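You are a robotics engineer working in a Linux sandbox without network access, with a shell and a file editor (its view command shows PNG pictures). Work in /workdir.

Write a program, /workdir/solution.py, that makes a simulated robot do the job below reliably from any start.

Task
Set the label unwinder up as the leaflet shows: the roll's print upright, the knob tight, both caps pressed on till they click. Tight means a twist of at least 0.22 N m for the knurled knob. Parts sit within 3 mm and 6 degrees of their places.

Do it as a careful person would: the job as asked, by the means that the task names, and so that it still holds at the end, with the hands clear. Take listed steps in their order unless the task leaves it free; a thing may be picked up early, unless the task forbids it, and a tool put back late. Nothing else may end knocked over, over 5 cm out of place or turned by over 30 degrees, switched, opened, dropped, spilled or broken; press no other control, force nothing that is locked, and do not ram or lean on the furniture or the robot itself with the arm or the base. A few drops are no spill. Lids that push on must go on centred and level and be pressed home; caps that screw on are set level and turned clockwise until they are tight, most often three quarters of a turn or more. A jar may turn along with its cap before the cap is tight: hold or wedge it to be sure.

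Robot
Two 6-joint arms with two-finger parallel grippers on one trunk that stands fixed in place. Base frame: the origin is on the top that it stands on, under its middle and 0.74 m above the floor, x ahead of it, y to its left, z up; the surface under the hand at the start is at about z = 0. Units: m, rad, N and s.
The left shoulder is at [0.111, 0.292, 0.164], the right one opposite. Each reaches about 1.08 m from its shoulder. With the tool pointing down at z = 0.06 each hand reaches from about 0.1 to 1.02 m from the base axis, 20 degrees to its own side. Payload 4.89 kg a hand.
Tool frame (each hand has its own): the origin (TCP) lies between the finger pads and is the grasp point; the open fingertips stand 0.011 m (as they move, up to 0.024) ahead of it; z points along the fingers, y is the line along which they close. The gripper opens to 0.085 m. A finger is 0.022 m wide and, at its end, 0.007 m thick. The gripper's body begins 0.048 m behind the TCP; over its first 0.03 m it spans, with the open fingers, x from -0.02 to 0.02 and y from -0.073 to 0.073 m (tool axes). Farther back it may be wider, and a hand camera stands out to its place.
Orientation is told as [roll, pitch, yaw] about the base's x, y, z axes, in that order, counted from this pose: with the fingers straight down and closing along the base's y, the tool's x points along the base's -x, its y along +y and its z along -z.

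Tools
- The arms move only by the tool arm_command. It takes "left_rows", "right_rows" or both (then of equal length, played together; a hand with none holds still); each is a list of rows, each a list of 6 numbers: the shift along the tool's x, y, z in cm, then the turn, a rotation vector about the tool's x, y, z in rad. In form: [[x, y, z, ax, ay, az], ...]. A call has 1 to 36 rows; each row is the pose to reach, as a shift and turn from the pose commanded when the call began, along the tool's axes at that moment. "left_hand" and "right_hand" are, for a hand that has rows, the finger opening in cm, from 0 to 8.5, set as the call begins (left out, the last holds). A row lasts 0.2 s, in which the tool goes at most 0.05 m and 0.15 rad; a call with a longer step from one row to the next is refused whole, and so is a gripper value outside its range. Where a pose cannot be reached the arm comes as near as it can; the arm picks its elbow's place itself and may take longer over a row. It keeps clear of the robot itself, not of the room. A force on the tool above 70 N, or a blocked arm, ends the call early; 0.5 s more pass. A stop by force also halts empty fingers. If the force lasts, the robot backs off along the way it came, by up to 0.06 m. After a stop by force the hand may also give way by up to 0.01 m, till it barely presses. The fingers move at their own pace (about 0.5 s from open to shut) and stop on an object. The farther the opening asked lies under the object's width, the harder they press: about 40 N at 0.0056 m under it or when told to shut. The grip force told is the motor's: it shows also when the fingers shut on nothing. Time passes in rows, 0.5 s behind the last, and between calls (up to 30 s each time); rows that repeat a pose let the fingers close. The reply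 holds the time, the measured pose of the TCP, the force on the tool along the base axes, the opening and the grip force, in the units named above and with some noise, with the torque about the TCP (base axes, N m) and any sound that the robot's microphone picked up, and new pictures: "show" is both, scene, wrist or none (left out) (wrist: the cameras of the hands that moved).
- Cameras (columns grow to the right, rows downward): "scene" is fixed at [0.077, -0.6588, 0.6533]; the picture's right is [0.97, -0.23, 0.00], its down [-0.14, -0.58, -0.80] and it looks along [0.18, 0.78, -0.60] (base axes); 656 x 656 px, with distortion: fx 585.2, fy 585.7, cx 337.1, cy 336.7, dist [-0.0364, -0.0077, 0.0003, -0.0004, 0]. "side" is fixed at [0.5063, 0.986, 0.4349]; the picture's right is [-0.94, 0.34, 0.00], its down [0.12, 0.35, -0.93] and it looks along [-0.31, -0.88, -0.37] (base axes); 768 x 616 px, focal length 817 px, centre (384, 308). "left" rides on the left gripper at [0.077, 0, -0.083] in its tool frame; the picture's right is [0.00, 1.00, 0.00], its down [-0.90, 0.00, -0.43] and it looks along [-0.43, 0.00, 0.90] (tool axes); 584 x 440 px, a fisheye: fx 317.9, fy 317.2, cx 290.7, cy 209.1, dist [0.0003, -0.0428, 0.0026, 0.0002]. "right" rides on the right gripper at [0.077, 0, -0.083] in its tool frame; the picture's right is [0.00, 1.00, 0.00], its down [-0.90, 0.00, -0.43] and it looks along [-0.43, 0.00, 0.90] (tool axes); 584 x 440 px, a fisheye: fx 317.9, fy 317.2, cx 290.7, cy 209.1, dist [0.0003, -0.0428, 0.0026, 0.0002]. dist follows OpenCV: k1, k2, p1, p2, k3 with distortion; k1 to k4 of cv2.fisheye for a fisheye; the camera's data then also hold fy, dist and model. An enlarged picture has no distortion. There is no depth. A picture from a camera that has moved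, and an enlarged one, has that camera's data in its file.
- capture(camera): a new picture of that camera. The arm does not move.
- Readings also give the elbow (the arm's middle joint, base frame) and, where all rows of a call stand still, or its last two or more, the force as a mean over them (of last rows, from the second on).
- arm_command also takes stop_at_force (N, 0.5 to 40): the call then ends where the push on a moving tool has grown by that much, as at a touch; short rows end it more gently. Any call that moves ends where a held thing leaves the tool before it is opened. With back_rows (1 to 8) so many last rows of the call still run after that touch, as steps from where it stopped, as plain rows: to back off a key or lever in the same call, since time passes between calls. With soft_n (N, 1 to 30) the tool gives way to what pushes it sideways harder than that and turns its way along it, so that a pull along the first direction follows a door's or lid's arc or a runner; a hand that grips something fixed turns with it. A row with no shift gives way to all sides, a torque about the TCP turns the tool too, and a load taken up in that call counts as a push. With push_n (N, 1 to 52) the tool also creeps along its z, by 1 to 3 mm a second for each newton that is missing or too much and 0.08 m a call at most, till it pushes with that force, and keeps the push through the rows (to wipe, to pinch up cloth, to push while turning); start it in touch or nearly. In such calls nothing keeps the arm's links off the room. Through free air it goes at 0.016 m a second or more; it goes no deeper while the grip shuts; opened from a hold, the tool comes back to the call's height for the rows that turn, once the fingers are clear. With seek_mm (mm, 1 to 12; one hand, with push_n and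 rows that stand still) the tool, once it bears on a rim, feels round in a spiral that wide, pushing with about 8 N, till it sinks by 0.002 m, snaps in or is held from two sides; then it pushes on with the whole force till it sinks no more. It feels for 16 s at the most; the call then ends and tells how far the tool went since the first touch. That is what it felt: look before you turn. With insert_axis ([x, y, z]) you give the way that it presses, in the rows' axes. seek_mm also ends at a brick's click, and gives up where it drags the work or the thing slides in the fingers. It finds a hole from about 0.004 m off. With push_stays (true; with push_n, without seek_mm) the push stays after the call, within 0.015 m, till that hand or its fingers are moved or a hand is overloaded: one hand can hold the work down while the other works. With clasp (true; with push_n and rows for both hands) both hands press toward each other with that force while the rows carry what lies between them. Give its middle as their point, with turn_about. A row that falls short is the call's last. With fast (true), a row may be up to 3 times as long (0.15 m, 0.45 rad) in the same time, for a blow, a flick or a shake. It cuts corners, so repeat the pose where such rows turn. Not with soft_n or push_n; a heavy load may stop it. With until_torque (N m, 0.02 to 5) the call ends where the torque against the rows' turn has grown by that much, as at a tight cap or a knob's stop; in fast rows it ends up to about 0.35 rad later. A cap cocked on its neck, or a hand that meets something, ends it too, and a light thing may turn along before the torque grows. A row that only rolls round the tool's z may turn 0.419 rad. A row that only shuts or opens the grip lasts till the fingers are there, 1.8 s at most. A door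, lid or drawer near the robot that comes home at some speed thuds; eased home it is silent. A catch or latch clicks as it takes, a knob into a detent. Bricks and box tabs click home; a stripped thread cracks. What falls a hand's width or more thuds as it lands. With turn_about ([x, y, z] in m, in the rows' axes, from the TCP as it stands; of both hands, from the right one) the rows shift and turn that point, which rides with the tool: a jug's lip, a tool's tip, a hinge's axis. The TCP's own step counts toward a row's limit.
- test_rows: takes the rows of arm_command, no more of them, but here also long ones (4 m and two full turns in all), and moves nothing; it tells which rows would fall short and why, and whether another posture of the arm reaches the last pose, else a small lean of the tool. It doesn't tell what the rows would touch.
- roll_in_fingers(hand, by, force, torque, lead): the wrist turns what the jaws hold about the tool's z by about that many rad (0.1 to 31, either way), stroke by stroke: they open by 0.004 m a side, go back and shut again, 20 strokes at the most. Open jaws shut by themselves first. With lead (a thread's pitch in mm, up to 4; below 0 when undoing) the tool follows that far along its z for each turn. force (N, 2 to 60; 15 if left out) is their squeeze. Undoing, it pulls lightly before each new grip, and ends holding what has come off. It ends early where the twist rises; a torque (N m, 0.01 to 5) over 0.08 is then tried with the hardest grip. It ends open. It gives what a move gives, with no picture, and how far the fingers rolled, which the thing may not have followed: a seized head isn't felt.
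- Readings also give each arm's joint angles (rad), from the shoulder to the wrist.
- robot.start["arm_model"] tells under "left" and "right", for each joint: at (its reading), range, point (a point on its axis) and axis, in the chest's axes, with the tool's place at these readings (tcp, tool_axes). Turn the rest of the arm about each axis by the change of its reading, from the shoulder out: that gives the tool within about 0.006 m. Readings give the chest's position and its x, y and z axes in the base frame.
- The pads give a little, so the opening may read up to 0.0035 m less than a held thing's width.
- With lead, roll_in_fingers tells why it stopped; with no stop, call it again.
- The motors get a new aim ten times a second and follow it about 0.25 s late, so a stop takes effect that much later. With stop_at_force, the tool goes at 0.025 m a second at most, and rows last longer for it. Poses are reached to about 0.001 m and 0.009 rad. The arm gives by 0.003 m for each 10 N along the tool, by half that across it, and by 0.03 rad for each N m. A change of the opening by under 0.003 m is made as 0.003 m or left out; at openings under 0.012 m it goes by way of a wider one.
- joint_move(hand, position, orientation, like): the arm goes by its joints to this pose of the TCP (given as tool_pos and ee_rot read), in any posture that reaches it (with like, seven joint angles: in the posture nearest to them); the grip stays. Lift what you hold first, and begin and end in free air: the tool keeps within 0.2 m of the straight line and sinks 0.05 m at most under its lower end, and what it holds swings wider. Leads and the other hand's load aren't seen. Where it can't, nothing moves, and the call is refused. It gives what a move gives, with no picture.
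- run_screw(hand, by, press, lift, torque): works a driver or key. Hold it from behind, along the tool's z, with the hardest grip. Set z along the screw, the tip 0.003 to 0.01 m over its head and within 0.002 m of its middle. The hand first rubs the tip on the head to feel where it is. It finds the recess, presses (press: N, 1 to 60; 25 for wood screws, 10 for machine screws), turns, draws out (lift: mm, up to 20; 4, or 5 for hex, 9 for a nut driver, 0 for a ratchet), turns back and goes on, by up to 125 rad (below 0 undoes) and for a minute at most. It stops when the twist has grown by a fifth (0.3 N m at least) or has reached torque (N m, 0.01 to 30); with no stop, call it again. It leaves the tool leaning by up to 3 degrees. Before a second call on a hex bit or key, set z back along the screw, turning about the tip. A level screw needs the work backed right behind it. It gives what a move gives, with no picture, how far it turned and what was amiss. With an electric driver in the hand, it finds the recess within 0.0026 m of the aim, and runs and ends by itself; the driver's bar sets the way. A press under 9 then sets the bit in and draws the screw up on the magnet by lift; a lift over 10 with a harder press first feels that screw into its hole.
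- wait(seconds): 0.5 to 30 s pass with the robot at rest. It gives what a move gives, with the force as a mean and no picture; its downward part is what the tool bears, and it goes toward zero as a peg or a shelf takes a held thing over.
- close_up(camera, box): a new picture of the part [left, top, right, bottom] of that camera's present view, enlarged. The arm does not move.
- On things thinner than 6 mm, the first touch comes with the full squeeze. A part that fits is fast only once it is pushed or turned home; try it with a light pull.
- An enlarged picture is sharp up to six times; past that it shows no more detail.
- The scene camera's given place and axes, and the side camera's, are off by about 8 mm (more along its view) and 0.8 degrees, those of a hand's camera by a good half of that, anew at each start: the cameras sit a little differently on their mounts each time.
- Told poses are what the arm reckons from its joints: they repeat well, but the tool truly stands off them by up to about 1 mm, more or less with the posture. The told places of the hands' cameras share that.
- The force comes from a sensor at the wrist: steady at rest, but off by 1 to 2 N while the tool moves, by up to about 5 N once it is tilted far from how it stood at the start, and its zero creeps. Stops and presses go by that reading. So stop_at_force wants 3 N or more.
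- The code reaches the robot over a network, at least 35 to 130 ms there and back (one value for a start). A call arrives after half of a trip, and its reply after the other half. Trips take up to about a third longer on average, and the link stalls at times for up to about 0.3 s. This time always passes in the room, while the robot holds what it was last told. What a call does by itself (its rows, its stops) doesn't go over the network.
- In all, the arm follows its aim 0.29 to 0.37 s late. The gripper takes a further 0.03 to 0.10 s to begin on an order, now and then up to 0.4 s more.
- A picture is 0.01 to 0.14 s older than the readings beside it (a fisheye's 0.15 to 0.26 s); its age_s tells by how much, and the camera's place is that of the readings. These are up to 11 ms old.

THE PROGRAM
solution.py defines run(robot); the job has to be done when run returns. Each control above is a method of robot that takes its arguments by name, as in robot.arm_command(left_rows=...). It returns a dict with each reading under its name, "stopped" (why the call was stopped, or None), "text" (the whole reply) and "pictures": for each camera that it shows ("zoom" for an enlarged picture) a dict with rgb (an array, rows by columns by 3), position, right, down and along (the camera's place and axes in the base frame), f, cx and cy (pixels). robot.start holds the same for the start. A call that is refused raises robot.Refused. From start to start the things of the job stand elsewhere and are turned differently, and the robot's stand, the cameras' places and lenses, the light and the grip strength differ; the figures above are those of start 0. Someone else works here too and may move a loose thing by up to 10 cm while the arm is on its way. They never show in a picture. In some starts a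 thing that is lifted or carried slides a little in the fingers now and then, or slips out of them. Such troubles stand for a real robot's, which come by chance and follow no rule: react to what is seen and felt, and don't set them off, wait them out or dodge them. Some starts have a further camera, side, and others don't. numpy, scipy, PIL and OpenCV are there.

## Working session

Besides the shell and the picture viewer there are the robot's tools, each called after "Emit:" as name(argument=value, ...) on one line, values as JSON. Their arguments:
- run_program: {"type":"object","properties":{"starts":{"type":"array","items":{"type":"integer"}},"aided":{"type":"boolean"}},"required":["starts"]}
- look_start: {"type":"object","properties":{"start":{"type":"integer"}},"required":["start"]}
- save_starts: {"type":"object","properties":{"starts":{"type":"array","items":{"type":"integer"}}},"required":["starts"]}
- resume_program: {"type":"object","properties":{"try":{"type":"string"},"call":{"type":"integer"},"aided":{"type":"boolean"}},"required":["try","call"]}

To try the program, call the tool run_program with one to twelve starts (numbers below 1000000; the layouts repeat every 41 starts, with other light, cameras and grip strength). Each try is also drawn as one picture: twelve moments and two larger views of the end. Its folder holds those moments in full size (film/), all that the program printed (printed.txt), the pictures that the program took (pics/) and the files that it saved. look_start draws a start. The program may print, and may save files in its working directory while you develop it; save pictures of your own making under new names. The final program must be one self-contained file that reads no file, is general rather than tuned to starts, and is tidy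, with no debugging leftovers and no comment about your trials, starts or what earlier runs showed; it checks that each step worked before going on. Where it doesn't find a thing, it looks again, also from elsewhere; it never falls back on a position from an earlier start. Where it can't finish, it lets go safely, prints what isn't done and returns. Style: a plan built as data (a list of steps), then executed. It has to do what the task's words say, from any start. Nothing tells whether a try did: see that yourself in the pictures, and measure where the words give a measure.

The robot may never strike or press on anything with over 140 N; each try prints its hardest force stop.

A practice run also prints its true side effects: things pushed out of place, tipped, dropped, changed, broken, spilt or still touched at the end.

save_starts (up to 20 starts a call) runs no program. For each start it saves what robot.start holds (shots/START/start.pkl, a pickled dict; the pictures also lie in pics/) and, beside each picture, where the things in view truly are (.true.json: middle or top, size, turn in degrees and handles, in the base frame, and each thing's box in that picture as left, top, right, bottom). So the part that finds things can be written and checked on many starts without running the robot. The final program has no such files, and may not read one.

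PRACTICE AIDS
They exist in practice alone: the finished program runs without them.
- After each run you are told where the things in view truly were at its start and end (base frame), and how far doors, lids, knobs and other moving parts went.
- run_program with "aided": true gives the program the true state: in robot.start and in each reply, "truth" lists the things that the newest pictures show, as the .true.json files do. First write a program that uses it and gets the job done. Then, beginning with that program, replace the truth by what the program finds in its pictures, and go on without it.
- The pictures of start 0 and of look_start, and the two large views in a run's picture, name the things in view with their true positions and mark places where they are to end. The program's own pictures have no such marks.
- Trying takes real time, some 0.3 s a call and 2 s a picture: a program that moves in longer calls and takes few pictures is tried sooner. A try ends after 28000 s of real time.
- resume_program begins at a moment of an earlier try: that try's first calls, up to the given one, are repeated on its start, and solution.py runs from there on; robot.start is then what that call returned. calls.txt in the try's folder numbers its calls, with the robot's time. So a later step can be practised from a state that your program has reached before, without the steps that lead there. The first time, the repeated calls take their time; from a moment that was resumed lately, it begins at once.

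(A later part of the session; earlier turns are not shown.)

```bash
cd /workdir/dev; cat src/30_arm.py src/40_scene.py
```

```text
# ---------------------------------------------------------------- moving

TRAVEL_FLOOR = 0.08         # hand and load travel this far above the table, over any loose part
OWN_MARGIN = 0.018          # the robot keeps an arm this far from its own links
BENCH_HALF_WIDTH = 0.52     # the job's parts lie within this of the base plate, in y
NEXT_STATION = 0.34         # this far past the base plate's middle, only the fingers may come low
NO_LOAD = np.zeros((0, 4))


class Room:
    """What the arms have to keep clear of."""

    def __init__(self):
        self.posts = {}         # name -> upright cylinders [x, y, radius, height]
        self.leaflet = None     # the placing of the middle of its foot edge
        self.plate = None       # the base plate's placing

    def add(self, name, place, body):
        """Notes a thing by the cylinders [x, y, radius, top] of its body."""
        self.posts.setdefault(name, []).extend([*placed(place, [x, y, 0])[:2], radius, place[2] + top]
                                               for x, y, radius, top in body)

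    def mark(self, name, place, body):
        """Notes a thing anew; with no place it is gone."""
        self.posts[name] = []
        if place is not None:
            self.add(name, place, body)

    def leaflet_gap(self, points):
        if self.leaflet is None:
            return np.minimum(np.maximum(0.42 - points[..., 0], points[..., 2] - LEAFLET_HEIGHT), 0.9)
        local = (points - self.leaflet[:3]) @ placing_axes(self.leaflet)
        face = local @ [-np.cos(LEAFLET_LEAN), 0, np.sin(LEAFLET_LEAN)]
        front = np.maximum(face, np.maximum(local[..., 2] - LEAFLET_HEIGHT, -local[..., 0]))
        side = np.abs(local[..., 1]) - LEAFLET_WIDTH / 2 - 0.01
        return np.where((front > 0) & (side > 0), np.hypot(front, side), np.maximum(front, side))

    def plate_gap(self, points):
        if self.plate is None:
            return np.ones(points.shape[:-1])
        local = (points - self.plate[:3]) @ placing_axes(self.plate)
        beyond = np.concatenate([np.abs(local[..., :2]) - PLATE_SPAN, local[..., 2:] - PLATE_TOP], -1)
        return norm(np.maximum(beyond, 0)) + np.minimum(beyond.max(-1), 0)

    def gap(self, balls, ignore=()):
        """The least gap between the balls and the room, for each pose."""
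        centres = balls[..., :3]
        gap = np.min([self.leaflet_gap(centres), self.plate_gap(centres), 0.74 - centres[..., 0]], 0)
        if self.plate is not None:
            next_door = ((centres - self.plate[:3]) @ heading(self.plate[5]) > NEXT_STATION) & (balls[..., 3] > 0.024)
            gap = np.where(next_door, np.minimum(gap, centres[..., 2] - 0.06), gap)
        posts = [post for name, rows in self.posts.items() if name not in ignore for post in rows]
        if posts:
            posts = np.array(posts)
            beside = norm(centres[..., None, :2] - posts[:, :2]) - posts[:, 2]
            above = centres[..., None, 2] - posts[:, 3]
            gap = np.minimum(gap, np.where((beside > 0) & (above > 0), np.hypot(beside, above),
                                           np.maximum(beside, above)).min(-1))
        return (gap - balls[..., 3]).min(-1)


def straight(start, end, count=12):
    return np.linspace(start, end, count)


class Rig:
    """The robot, its newest readings and the room round it."""

    def __init__(self, robot):
        self.robot, self.reply, self.room = robot, robot.start, Room()
        self.sounds = []
        self.arms = self.right, self.left = Arm(self, "right"), Arm(self, "left")
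        self.left.other, self.right.other = self.right, self.left

    def call(self, tool, **arguments):
        try:
            reply = getattr(self.robot, tool)(**arguments)
        except self.robot.Refused as refusal:
            raise Trouble(f"{tool} was refused: {refusal}") from refusal
        if "left_tool_pos" in reply:
            self.reply = reply
        self.sounds += str(reply.get("heard", "")).replace(",", " ").split()
        return reply


class Arm:
    """One arm with its gripper and camera."""

    def __init__(self, rig, name):
        start = rig.robot.start
        self.rig, self.name, self.other = rig, name, None
        self.shoulder = np.add(start["arm_model"][name]["point"][0], start["chest position"])
        self.side = -np.sign(self.shoulder[1])
        self.lens = {key: value for key, value in start["pictures"][name].items() if key != "rgb"}
        self.picture_size = np.array(start["pictures"][name]["rgb"].shape[1::-1])
        self.lens_axes = self.axes.T @ View(self.lens).axes
        self.mount, self.plate = np.zeros(6), None      # the base plate as this arm reckons it
        self.tones = [table_tone(View(start["pictures"][name]))]
        self.hold = None
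        self.rest = np.array([*(self.shoulder + 0.27 * heading(-2.15 * self.side))[:2], 0.68, -2.0 * self.side, 0])

    def read(self, key):
        return np.array(self.rig.reply[f"{self.name}_{key}"], float)

    @property
    def axes(self):
        return Rotation.from_euler("xyz", self.read("ee_rot")).as_matrix() * [-1, 1, -1]

    @property
    def pose(self):
        axes, joints = self.axes, self.read("joint angles")
        yaw = np.arctan2(-axes[0, 1], axes[1, 1])
        by_joints = self.side * (joints[0] - joints[6])
        lean = np.arctan2(-axes[:, 2] @ heading(yaw), -axes[2, 2])
        return np.array([*self.read("tool_pos"), by_joints + wrap(yaw - by_joints), lean])

    @property
    def opening(self):
        return float(self.read("width"))

    @property
    def load(self):
        return self.hold.balls if self.hold else NO_LOAD

    def bearing(self, point):
        return np.arctan2(point[1] - self.shoulder[1], point[0] - self.shoulder[0])

    def easy_yaw(self, point):
        """The yaw at that point which has the wrist in the middle of its range."""
        return self.bearing(point) - 0.35 * self.side

    def pose_at(self, point, yaw, lean=0.0):
        """The pose with that yaw which the wrist can turn to."""
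        return np.array([*point, self.easy_yaw(point) + wrap(yaw - self.easy_yaw(point)), lean])

    def balls(self, pose):
        _, near, far = arm_shape(self.shoulder, pose[None])
        return np.vstack([near[0], far[0], place_balls(hand_balls(FULL_OPEN), pose[None])[0]])

    def clearance(self, poses, opening=FULL_OPEN, load=NO_LOAD, ignore=(), floor=None, alone=False):
        """The least gap to the robot itself and to the room at each pose; -1 where out of reach."""
        poses = np.atleast_2d(poses)
        reached, near, far = arm_shape(self.shoulder, poses)
        hand = place_balls(np.vstack([hand_balls(opening), load]), poses)
        moving = np.concatenate([near[:, 6:], far, hand], 1)
        others = np.vstack([TRUNK, self.other.balls(self.other.rest if alone else self.other.pose)])
        gaps = [ball_gap(moving, others), ball_gap(np.concatenate([far[:, 9:], hand], 1), near) - OWN_MARGIN,
                self.rig.room.gap(moving, ignore),
                np.where(moving[..., 3] > 0.015, moving[..., 2] - moving[..., 3], 1).min(1)]     # all but fingertips
        if floor is not None:
            gaps.append((hand[..., 2] - hand[..., 3]).min(1) - floor + 0.02)
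        return np.where(reached, np.min(gaps, 0), -1.0)

    def arc(self, start, end):
        """Poses from start to end, swinging round the arm's own column."""
        ends = np.array([start, end])
        offset = ends[:, :2] - self.shoulder[:2]
        ends[:, 0], ends[:, 1] = np.arctan2(offset[:, 1], offset[:, 0]), norm(offset)
        poses = straight(*ends, 4 + int(40 * norm(end[:3] - start[:3]) + 8 * norm(end[3:] - start[3:])))
        poses[:, :2] = self.shoulder[:2] + poses[:, 1:2] * heading(poses[:, 0])[:, :2]
        return poses

    def routes(self, goal, floor):
        """Clear paths to the goal, the plain ones first."""
        start, opening = self.pose, self.opening

        def gaps(poses):
            return self.clearance(poses, opening, self.load, floor=floor)

        wanted = min(0.012, gaps([start, goal]).min() - 0.002)
        rng = np.random.default_rng(0)
        for trial in range(250):
            spread = min(trial / 40, 1.5) * np.array([0.12, 0.12, 0.12, 0.6, 0.1])
            shares = [[], [0.5], [0.0, 1.0], [0.3, 0.7]][1 + trial % 3 if trial else 0]
            stops = [start + share * (goal - start) + rng.normal(size=5) * spread for share in shares]
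            for stop in stops:
                stop[2] = max(stop[2], start[2], goal[2])
            stops = [start, *stops, goal]
            if gaps(stops).min() >= wanted:
                path = np.vstack([self.arc(a, b) for a, b in zip(stops, stops[1:])])
                if gaps(path).min() >= wanted:
                    yield path

    def rows(self, poses):
        here, axes = self.read("tool_pos"), self.axes
        turns = Rotation.from_matrix(axes.T @ tool_axes(poses)).as_rotvec()
        for before, turn in zip(turns, turns[1:]):
            if norm(turn - before) > np.pi:         # past half a turn
                turn -= 2 * np.pi * unit(turn)
        return np.hstack([(poses[:, :3] - here) @ axes * 100, turns]).tolist()

    def reaches(self, path, onward=()):
        """Asks the robot whether it can follow the path and go on to further poses."""
        picks = np.linspace(0, len(path) - 1, min(len(path), 33)).round().astype(int)
        reply = self.rig.call("test_rows", **{f"{self.name}_rows": self.rows(np.array([*path[picks], *onward]))})
        return "fall short" not in reply["text"]

    def command(self, poses, opening=None, **options):
        if opening is not None:
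            options[f"{self.name}_hand"] = 100 * float(np.clip(opening, 0, FULL_OPEN))
        return self.rig.call("arm_command", **{f"{self.name}_rows": self.rows(np.array(poses))}, **options)

    def follow(self, path, step=0.035):
        """Moves along the path through free air, gently at both ends."""
        moves = np.diff(path, axis=0)
        effort = np.r_[0, np.cumsum(np.maximum(norm(moves[:, :3]) / step, norm(moves[:, 3:]) / 0.12) + 1e-9)]
        count = int(effort[-1]) + 3
        speed = np.minimum(1, np.minimum(np.arange(count) + 0.7, count - 0.3 - np.arange(count)) / 2)
        marks = np.cumsum(speed) / speed.sum() * effort[-1]
        poses = np.array([np.interp(marks, effort, column) for column in path.T]).T
        for part in np.array_split(poses, 1 + len(poses) // 25):
            stopped = self.command([*part, part[-1]])["stopped"]
            if stopped:
                raise Trouble(f"the {self.name} arm was stopped on its way: {stopped}")
        if norm(self.pose[:3] - path[-1, :3]) > 0.015:
            raise Trouble(f"the {self.name} arm fell short of its pose")

    def probe(self, goal, force):
        """Moves slowly and straight to the goal; tells whether it met that force on the way."""
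        count = min(int(norm(goal[:3] - self.pose[:3]) / 0.005) + 1, 35)
        return bool(self.command([*straight(self.pose, goal, count + 1)[1:], goal], stop_at_force=force)["stopped"])

    def move(self, *stops):
        self.follow(np.array([self.pose, *stops]), step=0.025)

    def travel(self, goal, floor, onward=()):
        if self.clearance(goal, self.opening, self.load)[0] > -0.005:
            for path in itertools.islice(self.routes(goal, floor), 5):
                if self.reaches(path, onward):
                    self.follow(path)
                    return
        raise NoWay(f"the {self.name} arm finds no clear way")

    def go(self, goal, floor=TRAVEL_FLOOR, onward=()):
        """Travels to the goal by a clear route, if the poses onward from it are in reach too."""
        self.other.retire()
        self.travel(goal, floor, onward)

    def visit(self, point, yaw):
        """Goes to a free pose with that yaw, at the point or near it; tells whether there was one."""
        outward = heading(self.bearing(point))
        poses = np.array([self.pose_at(point + shift * outward, yaw)
                          for shift in (0, 0.03, -0.03, 0.06, -0.06, -0.09, -0.12)])
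        for pose in poses[self.clearance(poses, alone=True) > 0.012][:2]:
            with contextlib.suppress(NoWay):
                self.go(pose)
                return True
        return False

    @property
    def resting(self):
        return norm(self.pose[:3] - self.rest[:3]) < 0.03

    def retire(self):
        """Folds the arm up beside its column, where it is in nobody's way."""
        if self.resting:
            return
        bearing = -self.side * max(-self.side * self.bearing(self.pose), -0.3)
        self.travel(self.pose_at([*(self.shoulder + 0.32 * heading(bearing))[:2], 0.5], bearing), TRAVEL_FLOOR)
        self.travel(self.rest, 0.4)

    def grip(self, opening):
        self.command([self.pose] * 2, opening)

    def viewpoint(self, pose):
        """The camera as it would stand at that pose."""
        axes = tool_axes(pose)
        right, down, along = (axes @ self.lens_axes).T
        return View({**self.lens, "position": pose[:3] + axes @ CAMERA_PLACE, "right": right, "down": down,
                     "along": along}, self.mount)

    def view_of(self, picture):
        view = View(picture, self.mount)
        for corners in hand_solids(self.opening):
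            view.blot(self.read("tool_pos") + corners @ self.axes.T)
        return view

    def snap(self):
        view = self.view_of(self.rig.call("capture", camera=self.name)["pictures"][self.name])
        self.tones.append(table_tone(view))
        return view

    def look(self, shape, place, margin):
        """An enlarged picture of the part of the view that holds the shape, with that margin (m)."""
        camera = self.viewpoint(self.pose)
        eye = (camera.position - place[:3]) @ placing_axes(place)
        pixels = camera.project(placed(place, shape.edges(eye)[:, :3]))
        margin *= self.lens["f"] / norm(place[:3] - camera.position)
        low = np.clip(pixels.min(0) - margin, 0, self.picture_size - 30)
        high = np.clip(pixels.max(0) + margin, low + 30, self.picture_size)
        reply = self.rig.call("close_up", camera=self.name, box=[int(v) for v in (*low, *high)])
        return self.view_of(reply["pictures"]["zoom"])


# ---------------------------------------------------------------- knowing where things are

SURVEY_HEIGHT = 0.39
SURVEY = {"right": [(0.33, -0.2, 0, 0), (0.4, -0.18, 0, 0.42), (0.4, 0.05, 0, 0.42), (0.33, 0.05, 0, 0),
                    (0.33, 0.28, 0, 0), (0.25, 0.22, 1.3, 0.1)],
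          "left": [(0.33, 0.2, 0, 0), (0.36, 0.47, 0, 0), (0.42, 0.45, 0, 0.42), (0.4, 0.7, 0, 0.42),
                   (0.33, 0.72, 0, 0)]}       # x, y, yaw and lean of poses that between them show the table
SURVEY_SHIFTS = [(0, 0, 0), (0.03, 0.1, 0.02), (-0.03, -0.1, 0.02)]     # for a first look and for further ones


@dataclass(eq=False)
class Part:
    name: str
    kind: Kind
    place: np.ndarray = None    # where it is loose on the bench; None while it is held, fitted or lost
    last_at: np.ndarray = None  # the point of the table where it was last known to be
    loose: bool = True
    disturbed: bool = False     # it may no longer stand as it was laid out


class Scene:
    """The base plate and the parts, as last seen."""

    def __init__(self, rig, parts):
        self.rig, self.room, self.parts = rig, rig.room, parts

    @property
    def plate(self):
        return self.room.plate

    @property
    def arms(self):
        """The arms whose cameras are calibrated, the one at work first."""
        return sorted((arm for arm in self.rig.arms if arm.plate is not None), key=lambda arm: arm.resting)

    def overview(self, shift):
        """Pictures of the whole table, each with the arm that took it."""
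        pictures = []
        for arm in sorted(self.rig.arms, key=lambda arm: arm.resting):
            for x, y, yaw, lean in SURVEY[arm.name]:
                with contextlib.suppress(NoWay):
                    arm.go(shifted(np.array([x, y, SURVEY_HEIGHT, yaw, lean]), shift), floor=SURVEY_HEIGHT - 0.1)
                    pictures.append((arm, arm.snap()))
        return pictures

    def survey(self):
        """Finds the leaflet, the base plate and the parts, and calibrates both cameras."""
        pictures = []
        for shift in SURVEY_SHIFTS:
            pictures += self.overview(shift)
            views = [view for _, view in pictures]
            self.room.leaflet, plate = find_leaflet(views), find_plate(views)
            if self.room.leaflet is not None and plate is not None:
                break
        print("SURVEY", len(views), self.room.leaflet, plate)  #DBG
        self.mark_plate(plate)
        for arm in self.rig.arms[::-1]:
            self.calibrate(arm)
        if not self.arms:
            raise Trouble("no camera shows the base plate clearly")
        self.update([view.remount(arm.mount) for arm, view in pictures])

    def mark_plate(self, plate):
        if plate is None:
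            raise Trouble("the base plate is not to be seen")
        self.room.plate = plate
        self.room.mark(SPINDLE, plate, [(*SPINDLE, 0.007, SPINDLE_TOP), (*SPINDLE, 0.014, COLLAR_TOP)])
        self.room.mark(SLOT, plate, [(SLOT[0], y, 0.012, SLOT_TOP) for y in np.linspace(-0.028, 0.028, 5)])
        for pin in (WHITE_PIN, BLUE_PIN):
            self.room.mark(pin, plate, [(*pin, 0.005, PIN_TOP), (*pin, 0.008, COLLAR_TOP)])

    def calibrate(self, arm):
        """Looks at the base plate from several sides, to fit it and the camera's mount together."""
        views = []
        for along, height, turn in ((-0.09, 0.17, -2.1), (0.09, 0.16, -0.7), (-0.07, 0.22, 0.7), (0.09, 0.17, 2.1)):
            point = placed(self.plate, [along, 0, height])
            if arm.visit(point, arm.easy_yaw(point) + turn):
                views.append(arm.look(PLATE, self.plate, 0.005))
        plate, mount = self.plate, arm.mount
        for shape, reaches in ((Shape(boxes=PLATE.boxes[:1]), [0.03, 0.02, 0.012, 0.008, 0.005, 0.003]),
                               (PLATE, [0.003, 0.002, 0.001, 0.0007, 0.0005])):
            plate, mount, met = fit(shape, views, plate, [0.02, 0.02, 0, 0, 0, 0.03], reaches,
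                                    mount, [0.006, 0.006, 0.008, 0.01, 0.01, 0.01])
        print("CAL", arm.name, len(views), plate[[0,1,5]], mount, round(met,2))  #DBG
        if len(views) > 1 and met > 0.35:
            arm.mount, arm.plate = mount, plate
            self.mark_plate(plate)

    def put(self, part, place):
        kind, part.place = part.kind, place
        if place is not None:
            part.last_at = kind.middle(place)[:2]
        if place is not None and abs(place[4]) > 0.5:
            body = [(0, 0, max(kind.radius, kind.height / 2), kind.heights(place).max())]
            self.room.mark(part.name, placing(*part.last_at), body)
        else:
            self.room.mark(part.name, place, kind.body)
            if place is not None and kind.foot:
                self.room.mark("stand", place, STAND)

    def off_bench(self, point):
        """Whether that point of the table is beyond the job's bench, or under the leaflet or the robot."""
        columns = [(arm.shoulder[:2], 0.085) for arm in self.rig.arms] + [((0, 0), 0.045)]
        return (abs(point[1] - self.plate[1]) > BENCH_HALF_WIDTH or self.room.leaflet_gap(np.r_[point, 0.02]) < 0
                or any(norm(point - middle) < radius for middle, radius in columns))

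    def taken(self, point, kind):
        """Whether such a part cannot stand at that point of the table."""
        larger = [part for part in self.parts
                  if part.place is not None and part.kind.radius > kind.radius and part.kind.round]
        return (self.off_bench(point) or self.room.plate_gap(np.r_[point, 0]) < 0
                or any(norm(point - part.place[:2]) < part.kind.radius + 0.005 for part in larger))

    def update(self, views):
        """Moves the standing parts to where the views show them; gives the parts that were seen."""
        seen, standing = [], [part for part in self.parts if part.loose and not part.disturbed]
        for kind in sorted({part.kind: None for part in standing}, key=lambda kind: (not kind.round, -kind.radius)):
            parts = [part for part in standing if part.kind is kind]
            entries = likeliest([entry for view in views for entry in sightings(view, kind.standing, kind.foot)], 0.5)
            entries = [entry for entry in entries if not self.taken(np.array(entry[1:3]), kind)]
            pairs = [(0 if part.place is None else norm(entry[1:3] - part.place[:2]), rank, part)
                     for rank, entry in enumerate(entries) for part in parts]
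            pairs.sort(key=lambda pair: pair[0] + 0.03 * pair[1] + 0.1 * (pair[2].place is None))
            used = set()
            for way, rank, part in pairs:
                score, x, y, yaw = entries[rank]
                furthest = 0.15 if score > 0.7 else 0.012       # only a clear sighting moves a part
                if way < furthest and rank not in used and part not in seen:
                    used.add(rank)
                    seen.append(part)
                    self.put(part, placing(x, y, kind.foot, yaw))
        return seen

    def support(self, point):
        """The height of what a part lies on at that point: a flange, the slot's block, the base plate or the table."""
        shelves = [post for post in self.room.posts[SPINDLE] if post[2] > ROLL.radius] + self.room.posts[SLOT]
        tops = [top for *middle, radius, top in shelves if norm(np.subtract(point, middle)) < radius]
        return max(tops, default=PLATE_TOP if self.room.plate_gap(np.r_[point, 0]) < 0 else 0)

    def traces(self, views, kind):
        """Points where the views show something like such a part, standing or lying, apart from what is known."""
        entries, levels = [], [self.support(placed(self.plate, [*seat, 0])[:2]) for seat in (SPINDLE, SLOT)]
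        for view in views:
            for level, pattern in itertools.product(levels, (kind.standing, *kind.lying)):
                entries += [entry for entry in sightings(view, pattern, level) if self.support(entry[1:3]) == level]
            for name, posts in self.room.posts.items():
                for x, y, radius, top in posts if name != "stand" else []:
                    view.blot(np.vstack([ring(radius, z, 12, (x, y))[:, :3] for z in (0, top)]))
            entries += sightings(view, kind.standing, kind.foot)
            entries += [entry for pattern in kind.lying for entry in sightings(view, pattern)]
        print("   traces", np.round(likeliest(entries, 0.2)[:5], 3).tolist())  #DBG
        return [np.r_[x, y] for _, x, y, _ in likeliest(entries, 0.2) if not self.off_bench(np.r_[x, y])]

    def look_down(self, point, height, turns=(0, 1, -1, 2, -2)):
        """Brings a camera about that high over the point, at one of these wrist turns; gives its arm, or None."""
        for arm, turn in itertools.product(self.arms, turns):
            yaw = arm.easy_yaw(point) + turn
            if arm.visit(np.r_[point, height] + CAMERA_PLACE[0] * heading(yaw) + CAMERA_PLACE[2] * UP, yaw):
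                return arm
        return None

    def study(self, part, point):
        """Looks closely from several sides at what lies at the point; tells whether it is the part, and notes how."""
        arm = self.look_down(point, 0.24 + self.support(point))
        near = [trace for trace in self.traces([arm.snap()], part.kind) if norm(trace - point) < 0.04] if arm else []
        if not near:
            return False
        point = np.r_[near[0], self.support(near[0])]
        views = [arm.look(part.kind.shape, placing(*point), 0.035)]
        for yaw in arm.easy_yaw(point) + np.array([0, 2.1, -2.1, 1.05, -1.05]):
            if len(views) < 4 and arm.visit(point - 0.05 * heading(yaw) + 0.14 * UP, yaw):
                views.append(arm.look(part.kind.shape, placing(*point), 0.035))
        fits = [(*fit_fallen(kind, views, point), kind) for kind in (part.kind, part.kind.fallen) if kind]
        place, met, kind = max(fits, key=lambda entry: entry[1])
        print("   STUDY", part.name, len(views), kind.middle(place), place[3:], round(met, 2))  #DBG
        if met > 0.45:
            part.kind = kind
            self.put(part, kind.settled(place, point[2]))
        return met > 0.45

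    def outlooks(self, point):
        """Sets of pictures, taken as they are asked for: of the table round the point, then of the whole table."""
        arms = (self.look_down(point, 0.36, turns) for turns in ((0, 0.5, -0.5), (2.1, 1.5), (-2.1, -1.5)))
        yield [arm.snap() for arm in arms if arm]
        for shift in SURVEY_SHIFTS[:2]:
            yield [view for _, view in self.overview(shift)]

    def locate(self, part):
        """Finds a part that has fallen or gone: round the point where it was last, or else anywhere on the bench."""
        part.disturbed = True
        for views in self.outlooks(self.plate[:2] if part.last_at is None else part.last_at):
            self.update(views)
            if any(self.study(part, trace) for trace in self.traces(views, part.kind)[:3]):
                return
        raise Trouble(f"the {part.name} is not to be seen")
```

```bash
cd /workdir/dev; cat src/60_steps.py src/90_run.py src/20_kin.py; cat jump_tail.py; cat scenes.py; cat build.sh final.sh
```

```text
# ---------------------------------------------------------------- fastening
# Each begins with the part held just over its seat, or with an open hand over the part on its seat.

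THREAD_PITCH = 1.25         # mm
KNOB_TORQUE = 0.33          # N m, well over the 0.22 that counts as tight


def short_of(arm, height):
    """How far the held part's foot is above that height."""
    return arm.hold.place_at(arm.pose)[2] - height


def clicked(arm):
    sounds = [sound for sound in arm.rig.sounds if sound in ("snap", "pop")]
    return sounds[-1:] == ["snap"]


def lower(fitter, arm, height, slack, force):
    """Lowers the held part till it bears within slack of that height, feeling for the way in if need be."""
    for _ in range(3):
        touched = arm.probe(shifted(arm.pose, -(short_of(arm, height) + 0.004) * UP), force)
        touched = touched or arm.read("contact_force")[2] > 0.7 * force
        print("   lower", touched, round(short_of(arm, height) * 1000, 1), arm.rig.reply.get("heard"))  #DBG
        if clicked(arm):
            return
        if not holds(arm) or not touched or short_of(arm, height) > slack:
            fitter.check_hold(arm)
        if short_of(arm, height) < -0.0035:
            break
        if touched and short_of(arm, height) < slack:
            return
        if touched:
            slack = max(slack, 0.004)
            arm.command([arm.pose] * 3, push_n=force + 2, seek_mm=4, insert_axis=(-UP @ arm.axes).tolist())
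            print("   SEEK", round(short_of(arm, height) * 1000, 1), arm.rig.reply["stopped"])  #DBG
    raise Trouble(f"the {arm.hold.part.name} does not go on")


def take_on_seat(fitter, arm, step):
    """Takes a part that is on its seat already with the hovering fingers."""
    kind, place = step.part.kind, fitter.seen_at_seat(arm, step)
    if place is None:
        raise Trouble(f"the {step.part.name} does not show at its seat")
    height = step.home if abs(place[2] - step.home) < kind.sight_error else place[2]
    place = placing(*step.place(arm)[:2], height, arm.pose[3])
    if arm.probe(grip_pose(arm, kind, place, 0), 5):
        raise Trouble(f"the fingers do not get round the {step.part.name}")
    seize(arm, step.part, place)


def slide_on(fitter, arm, step):
    """Slides a part onto its seat till it is felt to be home."""
    if not arm.hold:
        take_on_seat(fitter, arm, step)
    lower(fitter, arm, step.home, 0.0018, 8)
    fitter.let_go(arm)


def press_on(fitter, arm, step):
    """Presses a cap on till it clicks: in the fingers, and if that is not enough, from above."""
    if arm.hold:
        lower(fitter, arm, step.home, 0.005, 14)
        fitter.let_go(arm)
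    if clicked(arm):
        return
    top = step.place(arm)[:3] + step.part.kind.height * UP
    pose = backed_off(np.r_[top, arm.pose[3:]], fingertip(0))
    arm.grip(0)
    arm.move(shifted(pose, 0.02 * UP))
    arm.probe(shifted(pose, -0.015 * UP), 32)
    print("   TOP PRESS", (arm.pose - pose)[2], arm.read("contact_force"), arm.rig.sounds)  #DBG
    arm.move(shifted(pose, 0.05 * UP))
    arm.grip(step.part.kind.width + step.part.kind.slack)
    if not clicked(arm):
        raise Trouble(f"the {step.part.name} does not click")


def run_down(arm, step):
    """Rolls the knob down its thread till it binds; gives how far short of home its turns have left it."""
    to_go = short_of(arm, step.home)
    home = shifted(arm.pose, -to_go * UP)
    for _ in range(6):
        reply = arm.rig.call("roll_in_fingers", hand=arm.name, by=28, force=20, torque=KNOB_TORQUE, lead=THREAD_PITCH)
        to_go = max(to_go - reply["fingers rolled"] / (2 * np.pi) * THREAD_PITCH / 1000, 0)
        print("   roll", reply["fingers rolled"], reply["stopped"], round(to_go * 1000, 1), round(short_of(arm, step.home) * 1000, 1))  #DBG
        arm.move(np.r_[home[:3] + to_go * UP, arm.pose[3], home[4]])
        if reply["stopped"]:
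            break
    return to_go


def screw_on(fitter, arm, step):
    """Sets the knob on its thread, turns it till it is tight, and tries it with a last twist."""
    if arm.hold:
        lower(fitter, arm, step.mouth - 0.003, 0.0018, 5)
    else:
        take_on_seat(fitter, arm, step)
    to_go = run_down(arm, step)
    arm.grip(step.part.kind.width - SQUEEZE)
    before = arm.pose
    twisted = arm.command([before - [0, 0, 0, 0.02 * row, 0] for row in range(1, 11)], until_torque=0.9 * KNOB_TORQUE)
    print("   twist", twisted["stopped"], (arm.pose - before)[3], arm.read("wrist_torque"))  #DBG
    tight = "torque" in (twisted["stopped"] or "")
    if tight and to_go > 0.004:
        arm.rig.call("roll_in_fingers", hand=arm.name, by=-28, force=20, lead=-THREAD_PITCH)
        raise Trouble(f"the {step.part.name} sat askew on its thread")
    fitter.let_go(arm)
    if not tight:
        raise Trouble(f"the {step.part.name} does not come tight")


# ---------------------------------------------------------------- the job

PLAN = [
    # part, its kind, its seat, its foot's height at the seat's mouth and at home, how it goes on, most lean
    ("hub flange", HUB, SPINDLE, SPINDLE_TOP, COLLAR_TOP, slide_on, 0.35),
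    ("label roll", ROLL, SPINDLE, SPINDLE_TOP, 0.019, slide_on, 0.35),
    ("cover flange", COVER, SPINDLE, SPINDLE_TOP, 0.066, slide_on, 0.35),
    ("knob", KNOB, SPINDLE, SPINDLE_TOP, 0.084, screw_on, 0.04),
    ("white roller", WHITE_ROLLER, WHITE_PIN, PIN_TOP, COLLAR_TOP, slide_on, 0.35),
    ("blue roller", BLUE_ROLLER, BLUE_PIN, PIN_TOP, COLLAR_TOP, slide_on, 0.35),
    ("white roller's cap", CAP, WHITE_PIN, PIN_TOP, 0.0665, press_on, 0.2),
    ("blue roller's cap", CAP, BLUE_PIN, PIN_TOP, 0.0665, press_on, 0.2),
    ("peel plate", PEEL_PLATE, SLOT, SLOT_TOP, PLATE_TOP, slide_on, 0.95),
]
ATTEMPTS = 8


def carry_out(fitter, step):
    """Does one step, and goes about it afresh after a mishap."""
    fitter.rig.sounds.clear()
    for attempt in range(ATTEMPTS):
        try:
            arm = fitter.recover(step) if attempt else None
            if arm is None:
                arm = fitter.fetch(step)
                fitter.present(arm, step)
            step.fasten(fitter, arm, step)
            fitter.confirm(arm, step)
            return
        except Trouble as trouble:
            print(f"Mishap: {trouble}.")
            if "not to be seen" in str(trouble): break  #DBG
    raise Trouble(f"the {step.part.name} could not be fitted")


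def give_up(fitter, step):
    """Leaves a part that is still held on the table."""
    with contextlib.suppress(Trouble):
        arm = fitter.withdraw()
        if arm:
            fitter.set_down(arm, step, np.inf)


def run(robot):
    rig = Rig(robot)
    steps = [Step(Part(name, kind), *rest) for name, kind, *rest in PLAN]
    scene = Scene(rig, [step.part for step in steps])
    fitter = Fitter(scene)
    try:
        scene.survey()
        while steps:
            carry_out(fitter, steps[0])
            steps.pop(0)
        print("The label unwinder is set up.")
    except Exception as trouble:        # whatever went wrong, the hands still have to come clear
        print(f"Stopped: {trouble}. Not done: {', '.join(step.part.name for step in steps)}.")
        give_up(fitter, steps[0])
    for arm in rig.arms:
        with contextlib.suppress(Trouble):
            arm.retire()
# ---------------------------------------------------------------- the arms' shape
# A pose is [x, y, z, yaw, lean]: the closing line stays level, and the fingers
# lean about it, toward the hand camera's side when lean is positive.

UPPER_ARM, FOREARM, WRIST_SIDE, WRIST_LINK, TOOL_LENGTH = 0.425, 0.392, 0.134, 0.1, 0.242
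ELBOW_RANGE, ROLL_LIMIT = (0.2, 2.84), 2.95
CAMERA_PLACE = np.array([0.077, 0.0, -0.083])
FULL_OPEN = 0.085


def hand_axes(pose):
    """The base's axes turned by the pose's lean and yaw."""
    pose = np.asarray(pose, float)
    ahead, side = heading(pose[..., 3]), heading(pose[..., 3] + np.pi / 2)
    cos, sin = np.cos(pose[..., 4:5]), np.sin(pose[..., 4:5])
    return np.stack([cos * ahead - sin * UP, side, cos * UP + sin * ahead], -1)


def tool_axes(pose):
    return hand_axes(pose) * [-1, 1, -1]


def shifted(pose, shift):
    return pose + [*shift, 0, 0]


def backed_off(pose, distance):
    """The pose drawn back along its fingers."""
    return shifted(pose, distance * hand_axes(pose)[:, 2])


def fingertip(opening):
    """How far the fingertips stand ahead of the TCP."""
    return 0.024 - 0.06 * (1 - np.sqrt(1 - ((opening / 2 - 0.0045) / 0.06) ** 2))


def rod(start, end, radius, count):
    """A row of balls [x, y, z, radius] from start to end."""
    share = np.linspace(0, 1, count)[:, None]
    start, end = np.asarray(start, float)[..., None, :], np.asarray(end, float)[..., None, :]
    centres = start + share * (end - start)
    return np.concatenate([centres, np.full(centres.shape[:-1] + (1,), radius)], -1)


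def hand_balls(opening):
    """The gripper and its camera as balls in the tool frame."""
    half, tip = opening / 2, fingertip(opening)
    finger = np.array([*[[x, half + 0.003, tip - 0.003, 0.0035] for x in (-0.008, 0.008)],
                       [0, half + 0.003, tip - 0.011, 0.011], [0, half + 0.009, tip - 0.028, 0.014],
                       [0, half + 0.014, tip - 0.046, 0.018], [0, 0.35 * half + 0.036, -0.066, 0.023]])
    body = [[0, 0, -0.087, 0.039], [0, 0, -0.12, 0.042], [0, 0, -0.155, 0.042],
            [-0.05, 0, -0.102, 0.026], [0.055, 0, -0.11, 0.016], [0.084, 0, -0.098, 0.026]]
    return np.vstack([finger, finger * [1, -1, 1, 1], body])


def hand_solids(opening):
    """The corners of the solids of the gripper that its own camera sees, in the tool frame."""
    half, tip = max(opening / 2, 0.0035), fingertip(opening)
    pad = list(itertools.product((-0.012, 0.012), (half - 0.0005, half + 0.009), (tip - 0.04, tip + 0.001)))
    link = [*itertools.product((-0.02, 0.02), (half + 0.003, half + 0.024), (tip - 0.036,)),
            *itertools.product((-0.02, 0.02), (0.7 * half + 0.003, 0.35 * half + 0.058), (-0.06,))]
    palm = list(itertools.product((-0.02, 0.02), (-0.04, 0.04), (-0.07, -0.054)))
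    return [np.array(solid) * [1, side, 1] for solid in (pad, link, palm) for side in (-1, 1)]


def place_balls(balls, poses):
    """Balls given in the tool frame, in the base frame at each pose."""
    centres = poses[:, None, :3] + np.einsum("nij,kj->nki", tool_axes(poses), balls[:, :3])
    return np.concatenate([centres, np.broadcast_to(balls[:, 3:], centres.shape[:2] + (1,))], -1)


def ball_gap(first, second):
    """The least gap between two sets of balls, for each pose."""
    apart = norm(first[..., :, None, :3] - second[..., None, :, :3])
    return (apart - first[..., :, None, 3] - second[..., None, :, 3]).min((-1, -2))


TRUNK = np.vstack([rod([0, 0, 0.02], [0, 0, 0.06], 0.042, 3),
                   rod([-0.08, -0.012, 0.092], [0.056, -0.012, 0.092], 0.02, 8),
                   rod([-0.08, 0.012, 0.092], [0.056, 0.012, 0.092], 0.02, 8),
                   rod([0, 0, 0.1], [-0.17, 0, 0.8], 0.028, 20),
                   rod([-0.15, 0, 0.8], [0, 0, 0.8], 0.12, 3)])


def arm_shape(shoulder, poses):
    """Elbow-up posture at each pose: (reached, balls near the shoulder, balls near the wrist)."""
    side = -np.sign(shoulder[1])
    axes = tool_axes(poses)
    along = axes[..., 2]
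    wrist = poses[:, :3] - TOOL_LENGTH * along
    to_wrist = wrist - shoulder
    out_squared = norm(to_wrist[:, :2]) ** 2 - WRIST_SIDE ** 2
    out = np.sqrt(np.maximum(out_squared, 1e-6))
    swing = np.arctan2(to_wrist[:, 1], to_wrist[:, 0]) - side * np.arctan2(WRIST_SIDE, out)
    ahead, across = heading(swing), side * heading(swing + np.pi / 2)
    link = unit(side * np.cross(along, across))
    forearm_end = wrist - WRIST_LINK * link - WRIST_SIDE * across
    reach, rise = ((forearm_end - shoulder) * ahead).sum(1), forearm_end[:, 2] - shoulder[2]
    cos_bend = (reach ** 2 + rise ** 2 - UPPER_ARM ** 2 - FOREARM ** 2) / (2 * UPPER_ARM * FOREARM)
    bend = np.arccos(np.clip(cos_bend, -1, 1))
    lift = np.arctan2(reach, rise) - np.arctan2(FOREARM * np.sin(bend), UPPER_ARM + FOREARM * np.cos(bend))
    elbow = shoulder + UPPER_ARM * (np.sin(lift)[:, None] * ahead + np.cos(lift)[:, None] * UP)
    roll = np.arctan2((axes[..., 1] * link).sum(1), -(axes[..., 0] * link).sum(1))
    roll += 2 * np.pi * np.round((swing - poses[:, 3] - roll) / (2 * np.pi))
    reached = ((out_squared > 0.003) & (bend > ELBOW_RANGE[0]) & (bend < ELBOW_RANGE[1])
               & (np.abs(roll) < ROLL_LIMIT) & (np.abs(swing) < 2.93) & (lift > -1.5))
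    column = shoulder + 0 * ahead
    near = np.concatenate([
        rod(column * [1, 1, 0], column * [1, 1, 0.1], 0.078, 2),
        rod(column * [1, 1, 0.4], column + 0.01 * UP, 0.064, 4),
        rod(column + 0.05 * across, column + 0.155 * across, 0.064, 4),
        rod(column + 0.138 * across, elbow + 0.138 * across, 0.055, 11),
        rod(elbow + 0.155 * across, elbow + 0.01 * across, 0.064, 4)], 1)
    far = np.concatenate([
        rod(elbow + 0.007 * across, forearm_end + 0.007 * across, 0.047, 11),
        rod(forearm_end - 0.02 * across, forearm_end + 0.09 * across, 0.046, 4),
        rod(wrist - 0.125 * link, wrist - 0.04 * link, 0.046, 3),
        rod(wrist - 0.025 * along, wrist + 0.06 * along, 0.046, 3)], 1)
    return reached, near, far



# ---- dev only: after the replayed survey, jump to the replay's end with only the step FIRST and later ones left
_carry, _state = carry_out, {"jumped": False}
def carry_out(fitter, step):
    if not _state["jumped"]:
        if FIRST not in step.part.name:
            step.part.loose = False
            fitter.scene.put(step.part, None)
            fitter.rig.room.add(step.seat, step.place(fitter.scene.arms[0]), step.part.kind.body)
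            return
        _state["jumped"] = True
        _rec.log = list(_rec.old[:_rec.upto + 1])
        fitter.rig.reply = [r for n, k, r in _rec.log if not isinstance(r, str) and "left_tool_pos" in r][-1]
        fitter.scene.put(step.part, None)
        step.part.last_at = fitter.rig.left.pose[:2] if fitter.rig.right.resting else fitter.rig.right.pose[:2]
        fitter.withdraw()
    _carry(fitter, step)
FIRST = "peel"
LOUD = False
import sys,glob,pickle,io,contextlib
from multiprocessing import Pool
sys.path.insert(0,'/workdir')
def one(d):
    import solution as s
    got={}
    def grab(fitter,step):
        sc=fitter.scene
        got.update(start=s._rec.log[0][2],plate=sc.plate,leaflet=sc.room.leaflet,parts=[p.place for p in sc.parts]); raise s._Done()
    s.carry_out=grab
    with contextlib.redirect_stdout(io.StringIO()): s.run(None,d+'/log.pkl',None)
    return got
if __name__=='__main__':
    with Pool(6) as P: R=P.map(one,sorted(glob.glob('/workdir/runs/039*')+glob.glob('/workdir/runs/040*')))
    pickle.dump([r for r in R if r],open('scenes.pkl','wb')); print(sum(map(bool,R)))
#!/bin/bash
# build.sh [runfile|-] [replayRunPrefix upto]   (dev build, with recorder)
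cd /workdir; R=${1:--}; [ "$R" = - ] && R=$(ls dev/src/9*.py)
{ cat dev/src/[0-8]*.py $R; [ -n "$2" ] && echo "REPLAY='$(ls -d /workdir/runs/$2* | head -1)/log.pkl'; UPTO=$3"; cat dev/rec.py; } > solution.py; python3 -m py_compile solution.py
#!/bin/bash
cd /workdir; cat dev/src/*.py | grep -v '#DBG' > solution.py; python3 -m py_compile solution.py
```

```bash
cd /workdir/runs/040_start619; ls; tail -60 dbg.txt; sed -n 175,215p calls.txt; ls pics | tail -30
```

```text
calls.txt
dbg.txt
film
film.png
log.pkl
pics
printed.txt
solution.py
[125]    measure [0.4385 0.3656 0.255 ] 0.67
[129]    hold [-0.2  0.   0.1] -0.1 0.2 [0.67 0.69] 
[131]    lower True -0.0 None
[134]    at seat [ 0.2  0.5  0.2 -8.2 -7.9  0. ] 0.54
[137] knob left [0.3169 0.4514 0.0258 0.5236 0.    ] [0.     0.     0.5236]
[139]    measure [0.3185 0.4526 0.5236] 0.69
[142]    measure [0.3186 0.4522 0.5236] 0.68
[143]    closed 0.0332 35.5
[144]    measure [0.3183 0.4523 0.522 ] 0.7
[148]    hold [-0.9  0.   0.2] -0.1 0.7 [0.7  0.72] 
[150]    lower True 0.2 None
[151]    roll 18.326 None 3.6 3.2
[153]    roll 15.708 None 0.4 1.8
[155]    roll 3.962 the twist at the wrist rose to the torque asked for 0 -0.8
[158]    twist stopped in row 3 (left hand): the torque grew by the amount asked; the commanded pose is now the measured one -0.016000000000000347 [ 0.2  -0.09 -0.32]
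[161]    at seat [-0.3 -0.3  0.9  0.4 -7.7  0. ] 0.69
[164] white roller left [ 0.2025  0.1407  0.0434 -0.7854  0.    ] [ 0.      0.     -0.7854]
[166]    measure [ 0.2031  0.1405 -0.7854] 0.83
[169]    measure [ 0.2032  0.1404 -0.7854] 0.87
[170]    closed 0.0252 34.8
[171]    measure [ 0.2033  0.1406 -0.787 ] 0.64
[175]    hold [-0.2  0.  -0. ] 0.1 0.1 [0.71 0.84] 
[177]    lower True 2.9 None
[178]    hold [-0.6  0.  -2.9] 0.2 3.2 [0.71 0.83] SLID
[181]    at seat [0.2 0.3 0.7 0.8 0.7 0. ] 0.87
[184] blue roller left [ 0.3765 -0.0602  0.0434  0.5236  0.    ] [0.     0.     0.5236]
[186]    measure [ 0.3769 -0.0594  0.5236] 0.95
[189]    measure [ 0.3766 -0.0593  0.5236] 0.92
[190]    closed 0.0256 35.2
[191]    measure [ 0.3769 -0.0597  0.531 ] 0.9
[192] Mishap: the left arm was stopped on its way: stopped in row 6 (left hand): the held thing left the tool; the commanded pose is now the measured one.
[204]    traces [[0.868, 0.397, -0.092, 2.08], [0.603, 0.322, -0.44, 3.12], [0.601, 0.322, -0.256, 0.0], [0.616, 0.323, -0.314, 0.0], [0.563, 0.286, -0.311, 0.0]]
[207]    traces [[0.878, 0.395, -0.092, 2.08], [0.576, 0.317, -0.263, 0.0], [0.614, 0.32, -0.321, 0.0], [0.504, 0.272, -0.263, 0.08], [0.38, 0.279, -0.316, 2.96]]
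[218]    STUDY blue roller 4 [ 0.3955 -0.0917  0.0136] [-0.0002  1.5713  2.1037] 0.68
[218] Mishap: no hand gets at the blue roller.
[228]    traces [[0.885, 0.396, -0.092, 2.08], [0.637, 0.321, -0.438, 0.0], [0.612, 0.32, -0.254, 0.0], [0.595, 0.323, -0.311, 3.12], [0.579, 0.282, -0.443, 3.12]]
[231]    traces [[0.885, 0.395, -0.092, 2.08], [0.635, 0.32, -0.321, 0.0], [0.552, 0.317, -0.263, 0.0], [0.507, 0.272, -0.265, 0.0], [0.396, 0.279, -0.317, 2.96]]
[242]    STUDY blue roller 4 [ 0.3954 -0.0916  0.0136] [0.0068 1.5699 2.1052] 0.68
[242] Mishap: no hand gets at the blue roller.
[252]    traces [[0.884, 0.396, -0.091, 2.08], [0.634, 0.321, -0.438, 0.0], [0.603, 0.321, -0.253, 0.0], [0.594, 0.321, -0.311, 0.0], [0.591, 0.283, -0.442, 3.12]]
[255]    traces [[0.875, 0.394, -0.092, 2.08], [0.614, 0.32, -0.321, 3.12], [0.57, 0.317, -0.264, 0.0], [0.516, 0.272, -0.265, 0.0], [0.357, 0.278, -0.316, 2.96]]
[266]    STUDY blue roller 4 [ 0.3955 -0.0915  0.0135] [0.0023 1.571  5.2468] 0.64
[266] Mishap: no hand gets at the blue roller.
[276]    traces [[0.881, 0.396, -0.092, 2.08], [0.635, 0.32, -0.439, 3.12], [0.598, 0.321, -0.255, 0.0], [0.603, 0.322, -0.312, 3.12], [0.588, 0.319, -0.382, 0.0]]
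[279]    traces [[0.878, 0.395, -0.092, 2.08], [0.614, 0.32, -0.321, 0.0], [0.579, 0.317, -0.263, 0.0], [0.498, 0.272, -0.265, 0.0], [0.336, 0.28, -0.316, 2.8]]
[290]    STUDY blue roller 4 [ 0.3956 -0.0916  0.0135] [-0.0017  1.573   2.107 ] 0.62
[290] Mishap: no hand gets at the blue roller.
[300]    traces [[0.883, 0.396, -0.092, 2.08], [0.63, 0.321, -0.438, 0.0], [0.609, 0.32, -0.255, 0.0], [0.609, 0.321, -0.312, 0.0], [0.6, 0.282, -0.443, 3.12]]
[303]    traces [[0.881, 0.395, -0.092, 2.08], [0.609, 0.32, -0.321, 0.0], [0.566, 0.318, -0.263, 0.0], [0.509, 0.273, -0.265, 0.0], [0.384, 0.3, -0.32, 3.12]]
[314]    STUDY blue roller 4 [ 0.3958 -0.0918  0.0142] [0.0323 1.5709 5.2448] 0.7
[314] Mishap: no hand gets at the blue roller.
[324]    traces [[0.884, 0.396, -0.093, 2.08], [0.633, 0.321, -0.438, 3.12], [0.611, 0.32, -0.254, 0.0], [0.61, 0.321, -0.312, 0.0], [0.598, 0.284, -0.441, 3.12]]
[327]    traces [[0.864, 0.395, -0.092, 2.08], [0.633, 0.32, -0.32, 0.0], [0.567, 0.317, -0.263, 0.0], [0.516, 0.273, -0.264, 0.0], [0.369, 0.279, -0.316, 2.96]]
[338]    STUDY blue roller 4 [ 0.3954 -0.0917  0.0141] [0.004  1.5714 2.1042] 0.65
[338] Mishap: no hand gets at the blue roller.
[348]    traces [[0.877, 0.396, -0.092, 2.08], [0.628, 0.321, -0.438, 3.12], [0.605, 0.321, -0.312, 0.0], [0.607, 0.321, -0.254, 0.0], [0.598, 0.283, -0.441, 3.12]]
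[351]    traces [[0.878, 0.395, -0.092, 2.08], [0.622, 0.32, -0.321, 0.0], [0.558, 0.318, -0.263, 3.12], [0.515, 0.273, -0.264, 0.0], [0.374, 0.28, -0.315, 2.96]]
[362]    STUDY blue roller 4 [ 0.3956 -0.0918  0.0137] [0.0011 1.5708 5.2472] 0.7
[362] Mishap: no hand gets at the blue roller.
[362] Stopped: the blue roller could not be fitted. Not done: blue roller, white roller's cap, blue roller's cap, peel plate.
175 465.5 s close_up
176 467.1 s arm_command
177 470.7 s arm_command
178 470.9 s close_up
179 472.6 s arm_command
180 474.8 s arm_command
181 474.9 s close_up
182 476.9 s arm_command
183 477.1 s test_rows
184 482.0 s arm_command
185 482.1 s capture
186 483.1 s close_up
187 484.8 s arm_command
188 489.1 s arm_command
189 489.3 s close_up
190 491.1 s arm_command
191 491.3 s close_up
192 493.1 s arm_command
193 494.2 s arm_command
194 496.2 s arm_command
195 496.3 s test_rows
196 499.7 s arm_command
197 499.8 s capture
198 500.0 s test_rows
199 504.9 s arm_command
200 505.1 s capture
201 505.2 s test_rows
202 510.0 s arm_command
203 514.7 s arm_command
204 514.9 s capture
205 528.2 s test_rows
206 533.2 s arm_command
207 533.3 s capture
208 536.6 s close_up
209 536.8 s test_rows
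210 538.9 s arm_command
211 539.0 s close_up
212 539.2 s test_rows
213 544.2 s arm_command
214 544.3 s close_up
215 544.5 s test_rows
362_left.json
362_left.png
366_left.json
366_left.png
370_left.json
370_left.png
371_zoom.json
371_zoom.png
374_zoom.json
374_zoom.png
377_zoom.json
377_zoom.png
381_zoom.json
381_zoom.png
384_left.json
384_left.png
387_left.json
387_left.png
391_left.json
391_left.png
395_left.json
395_left.png
396_zoom.json
396_zoom.png
399_zoom.json
399_zoom.png
402_zoom.json
402_zoom.png
406_zoom.json
406_zoom.png
```

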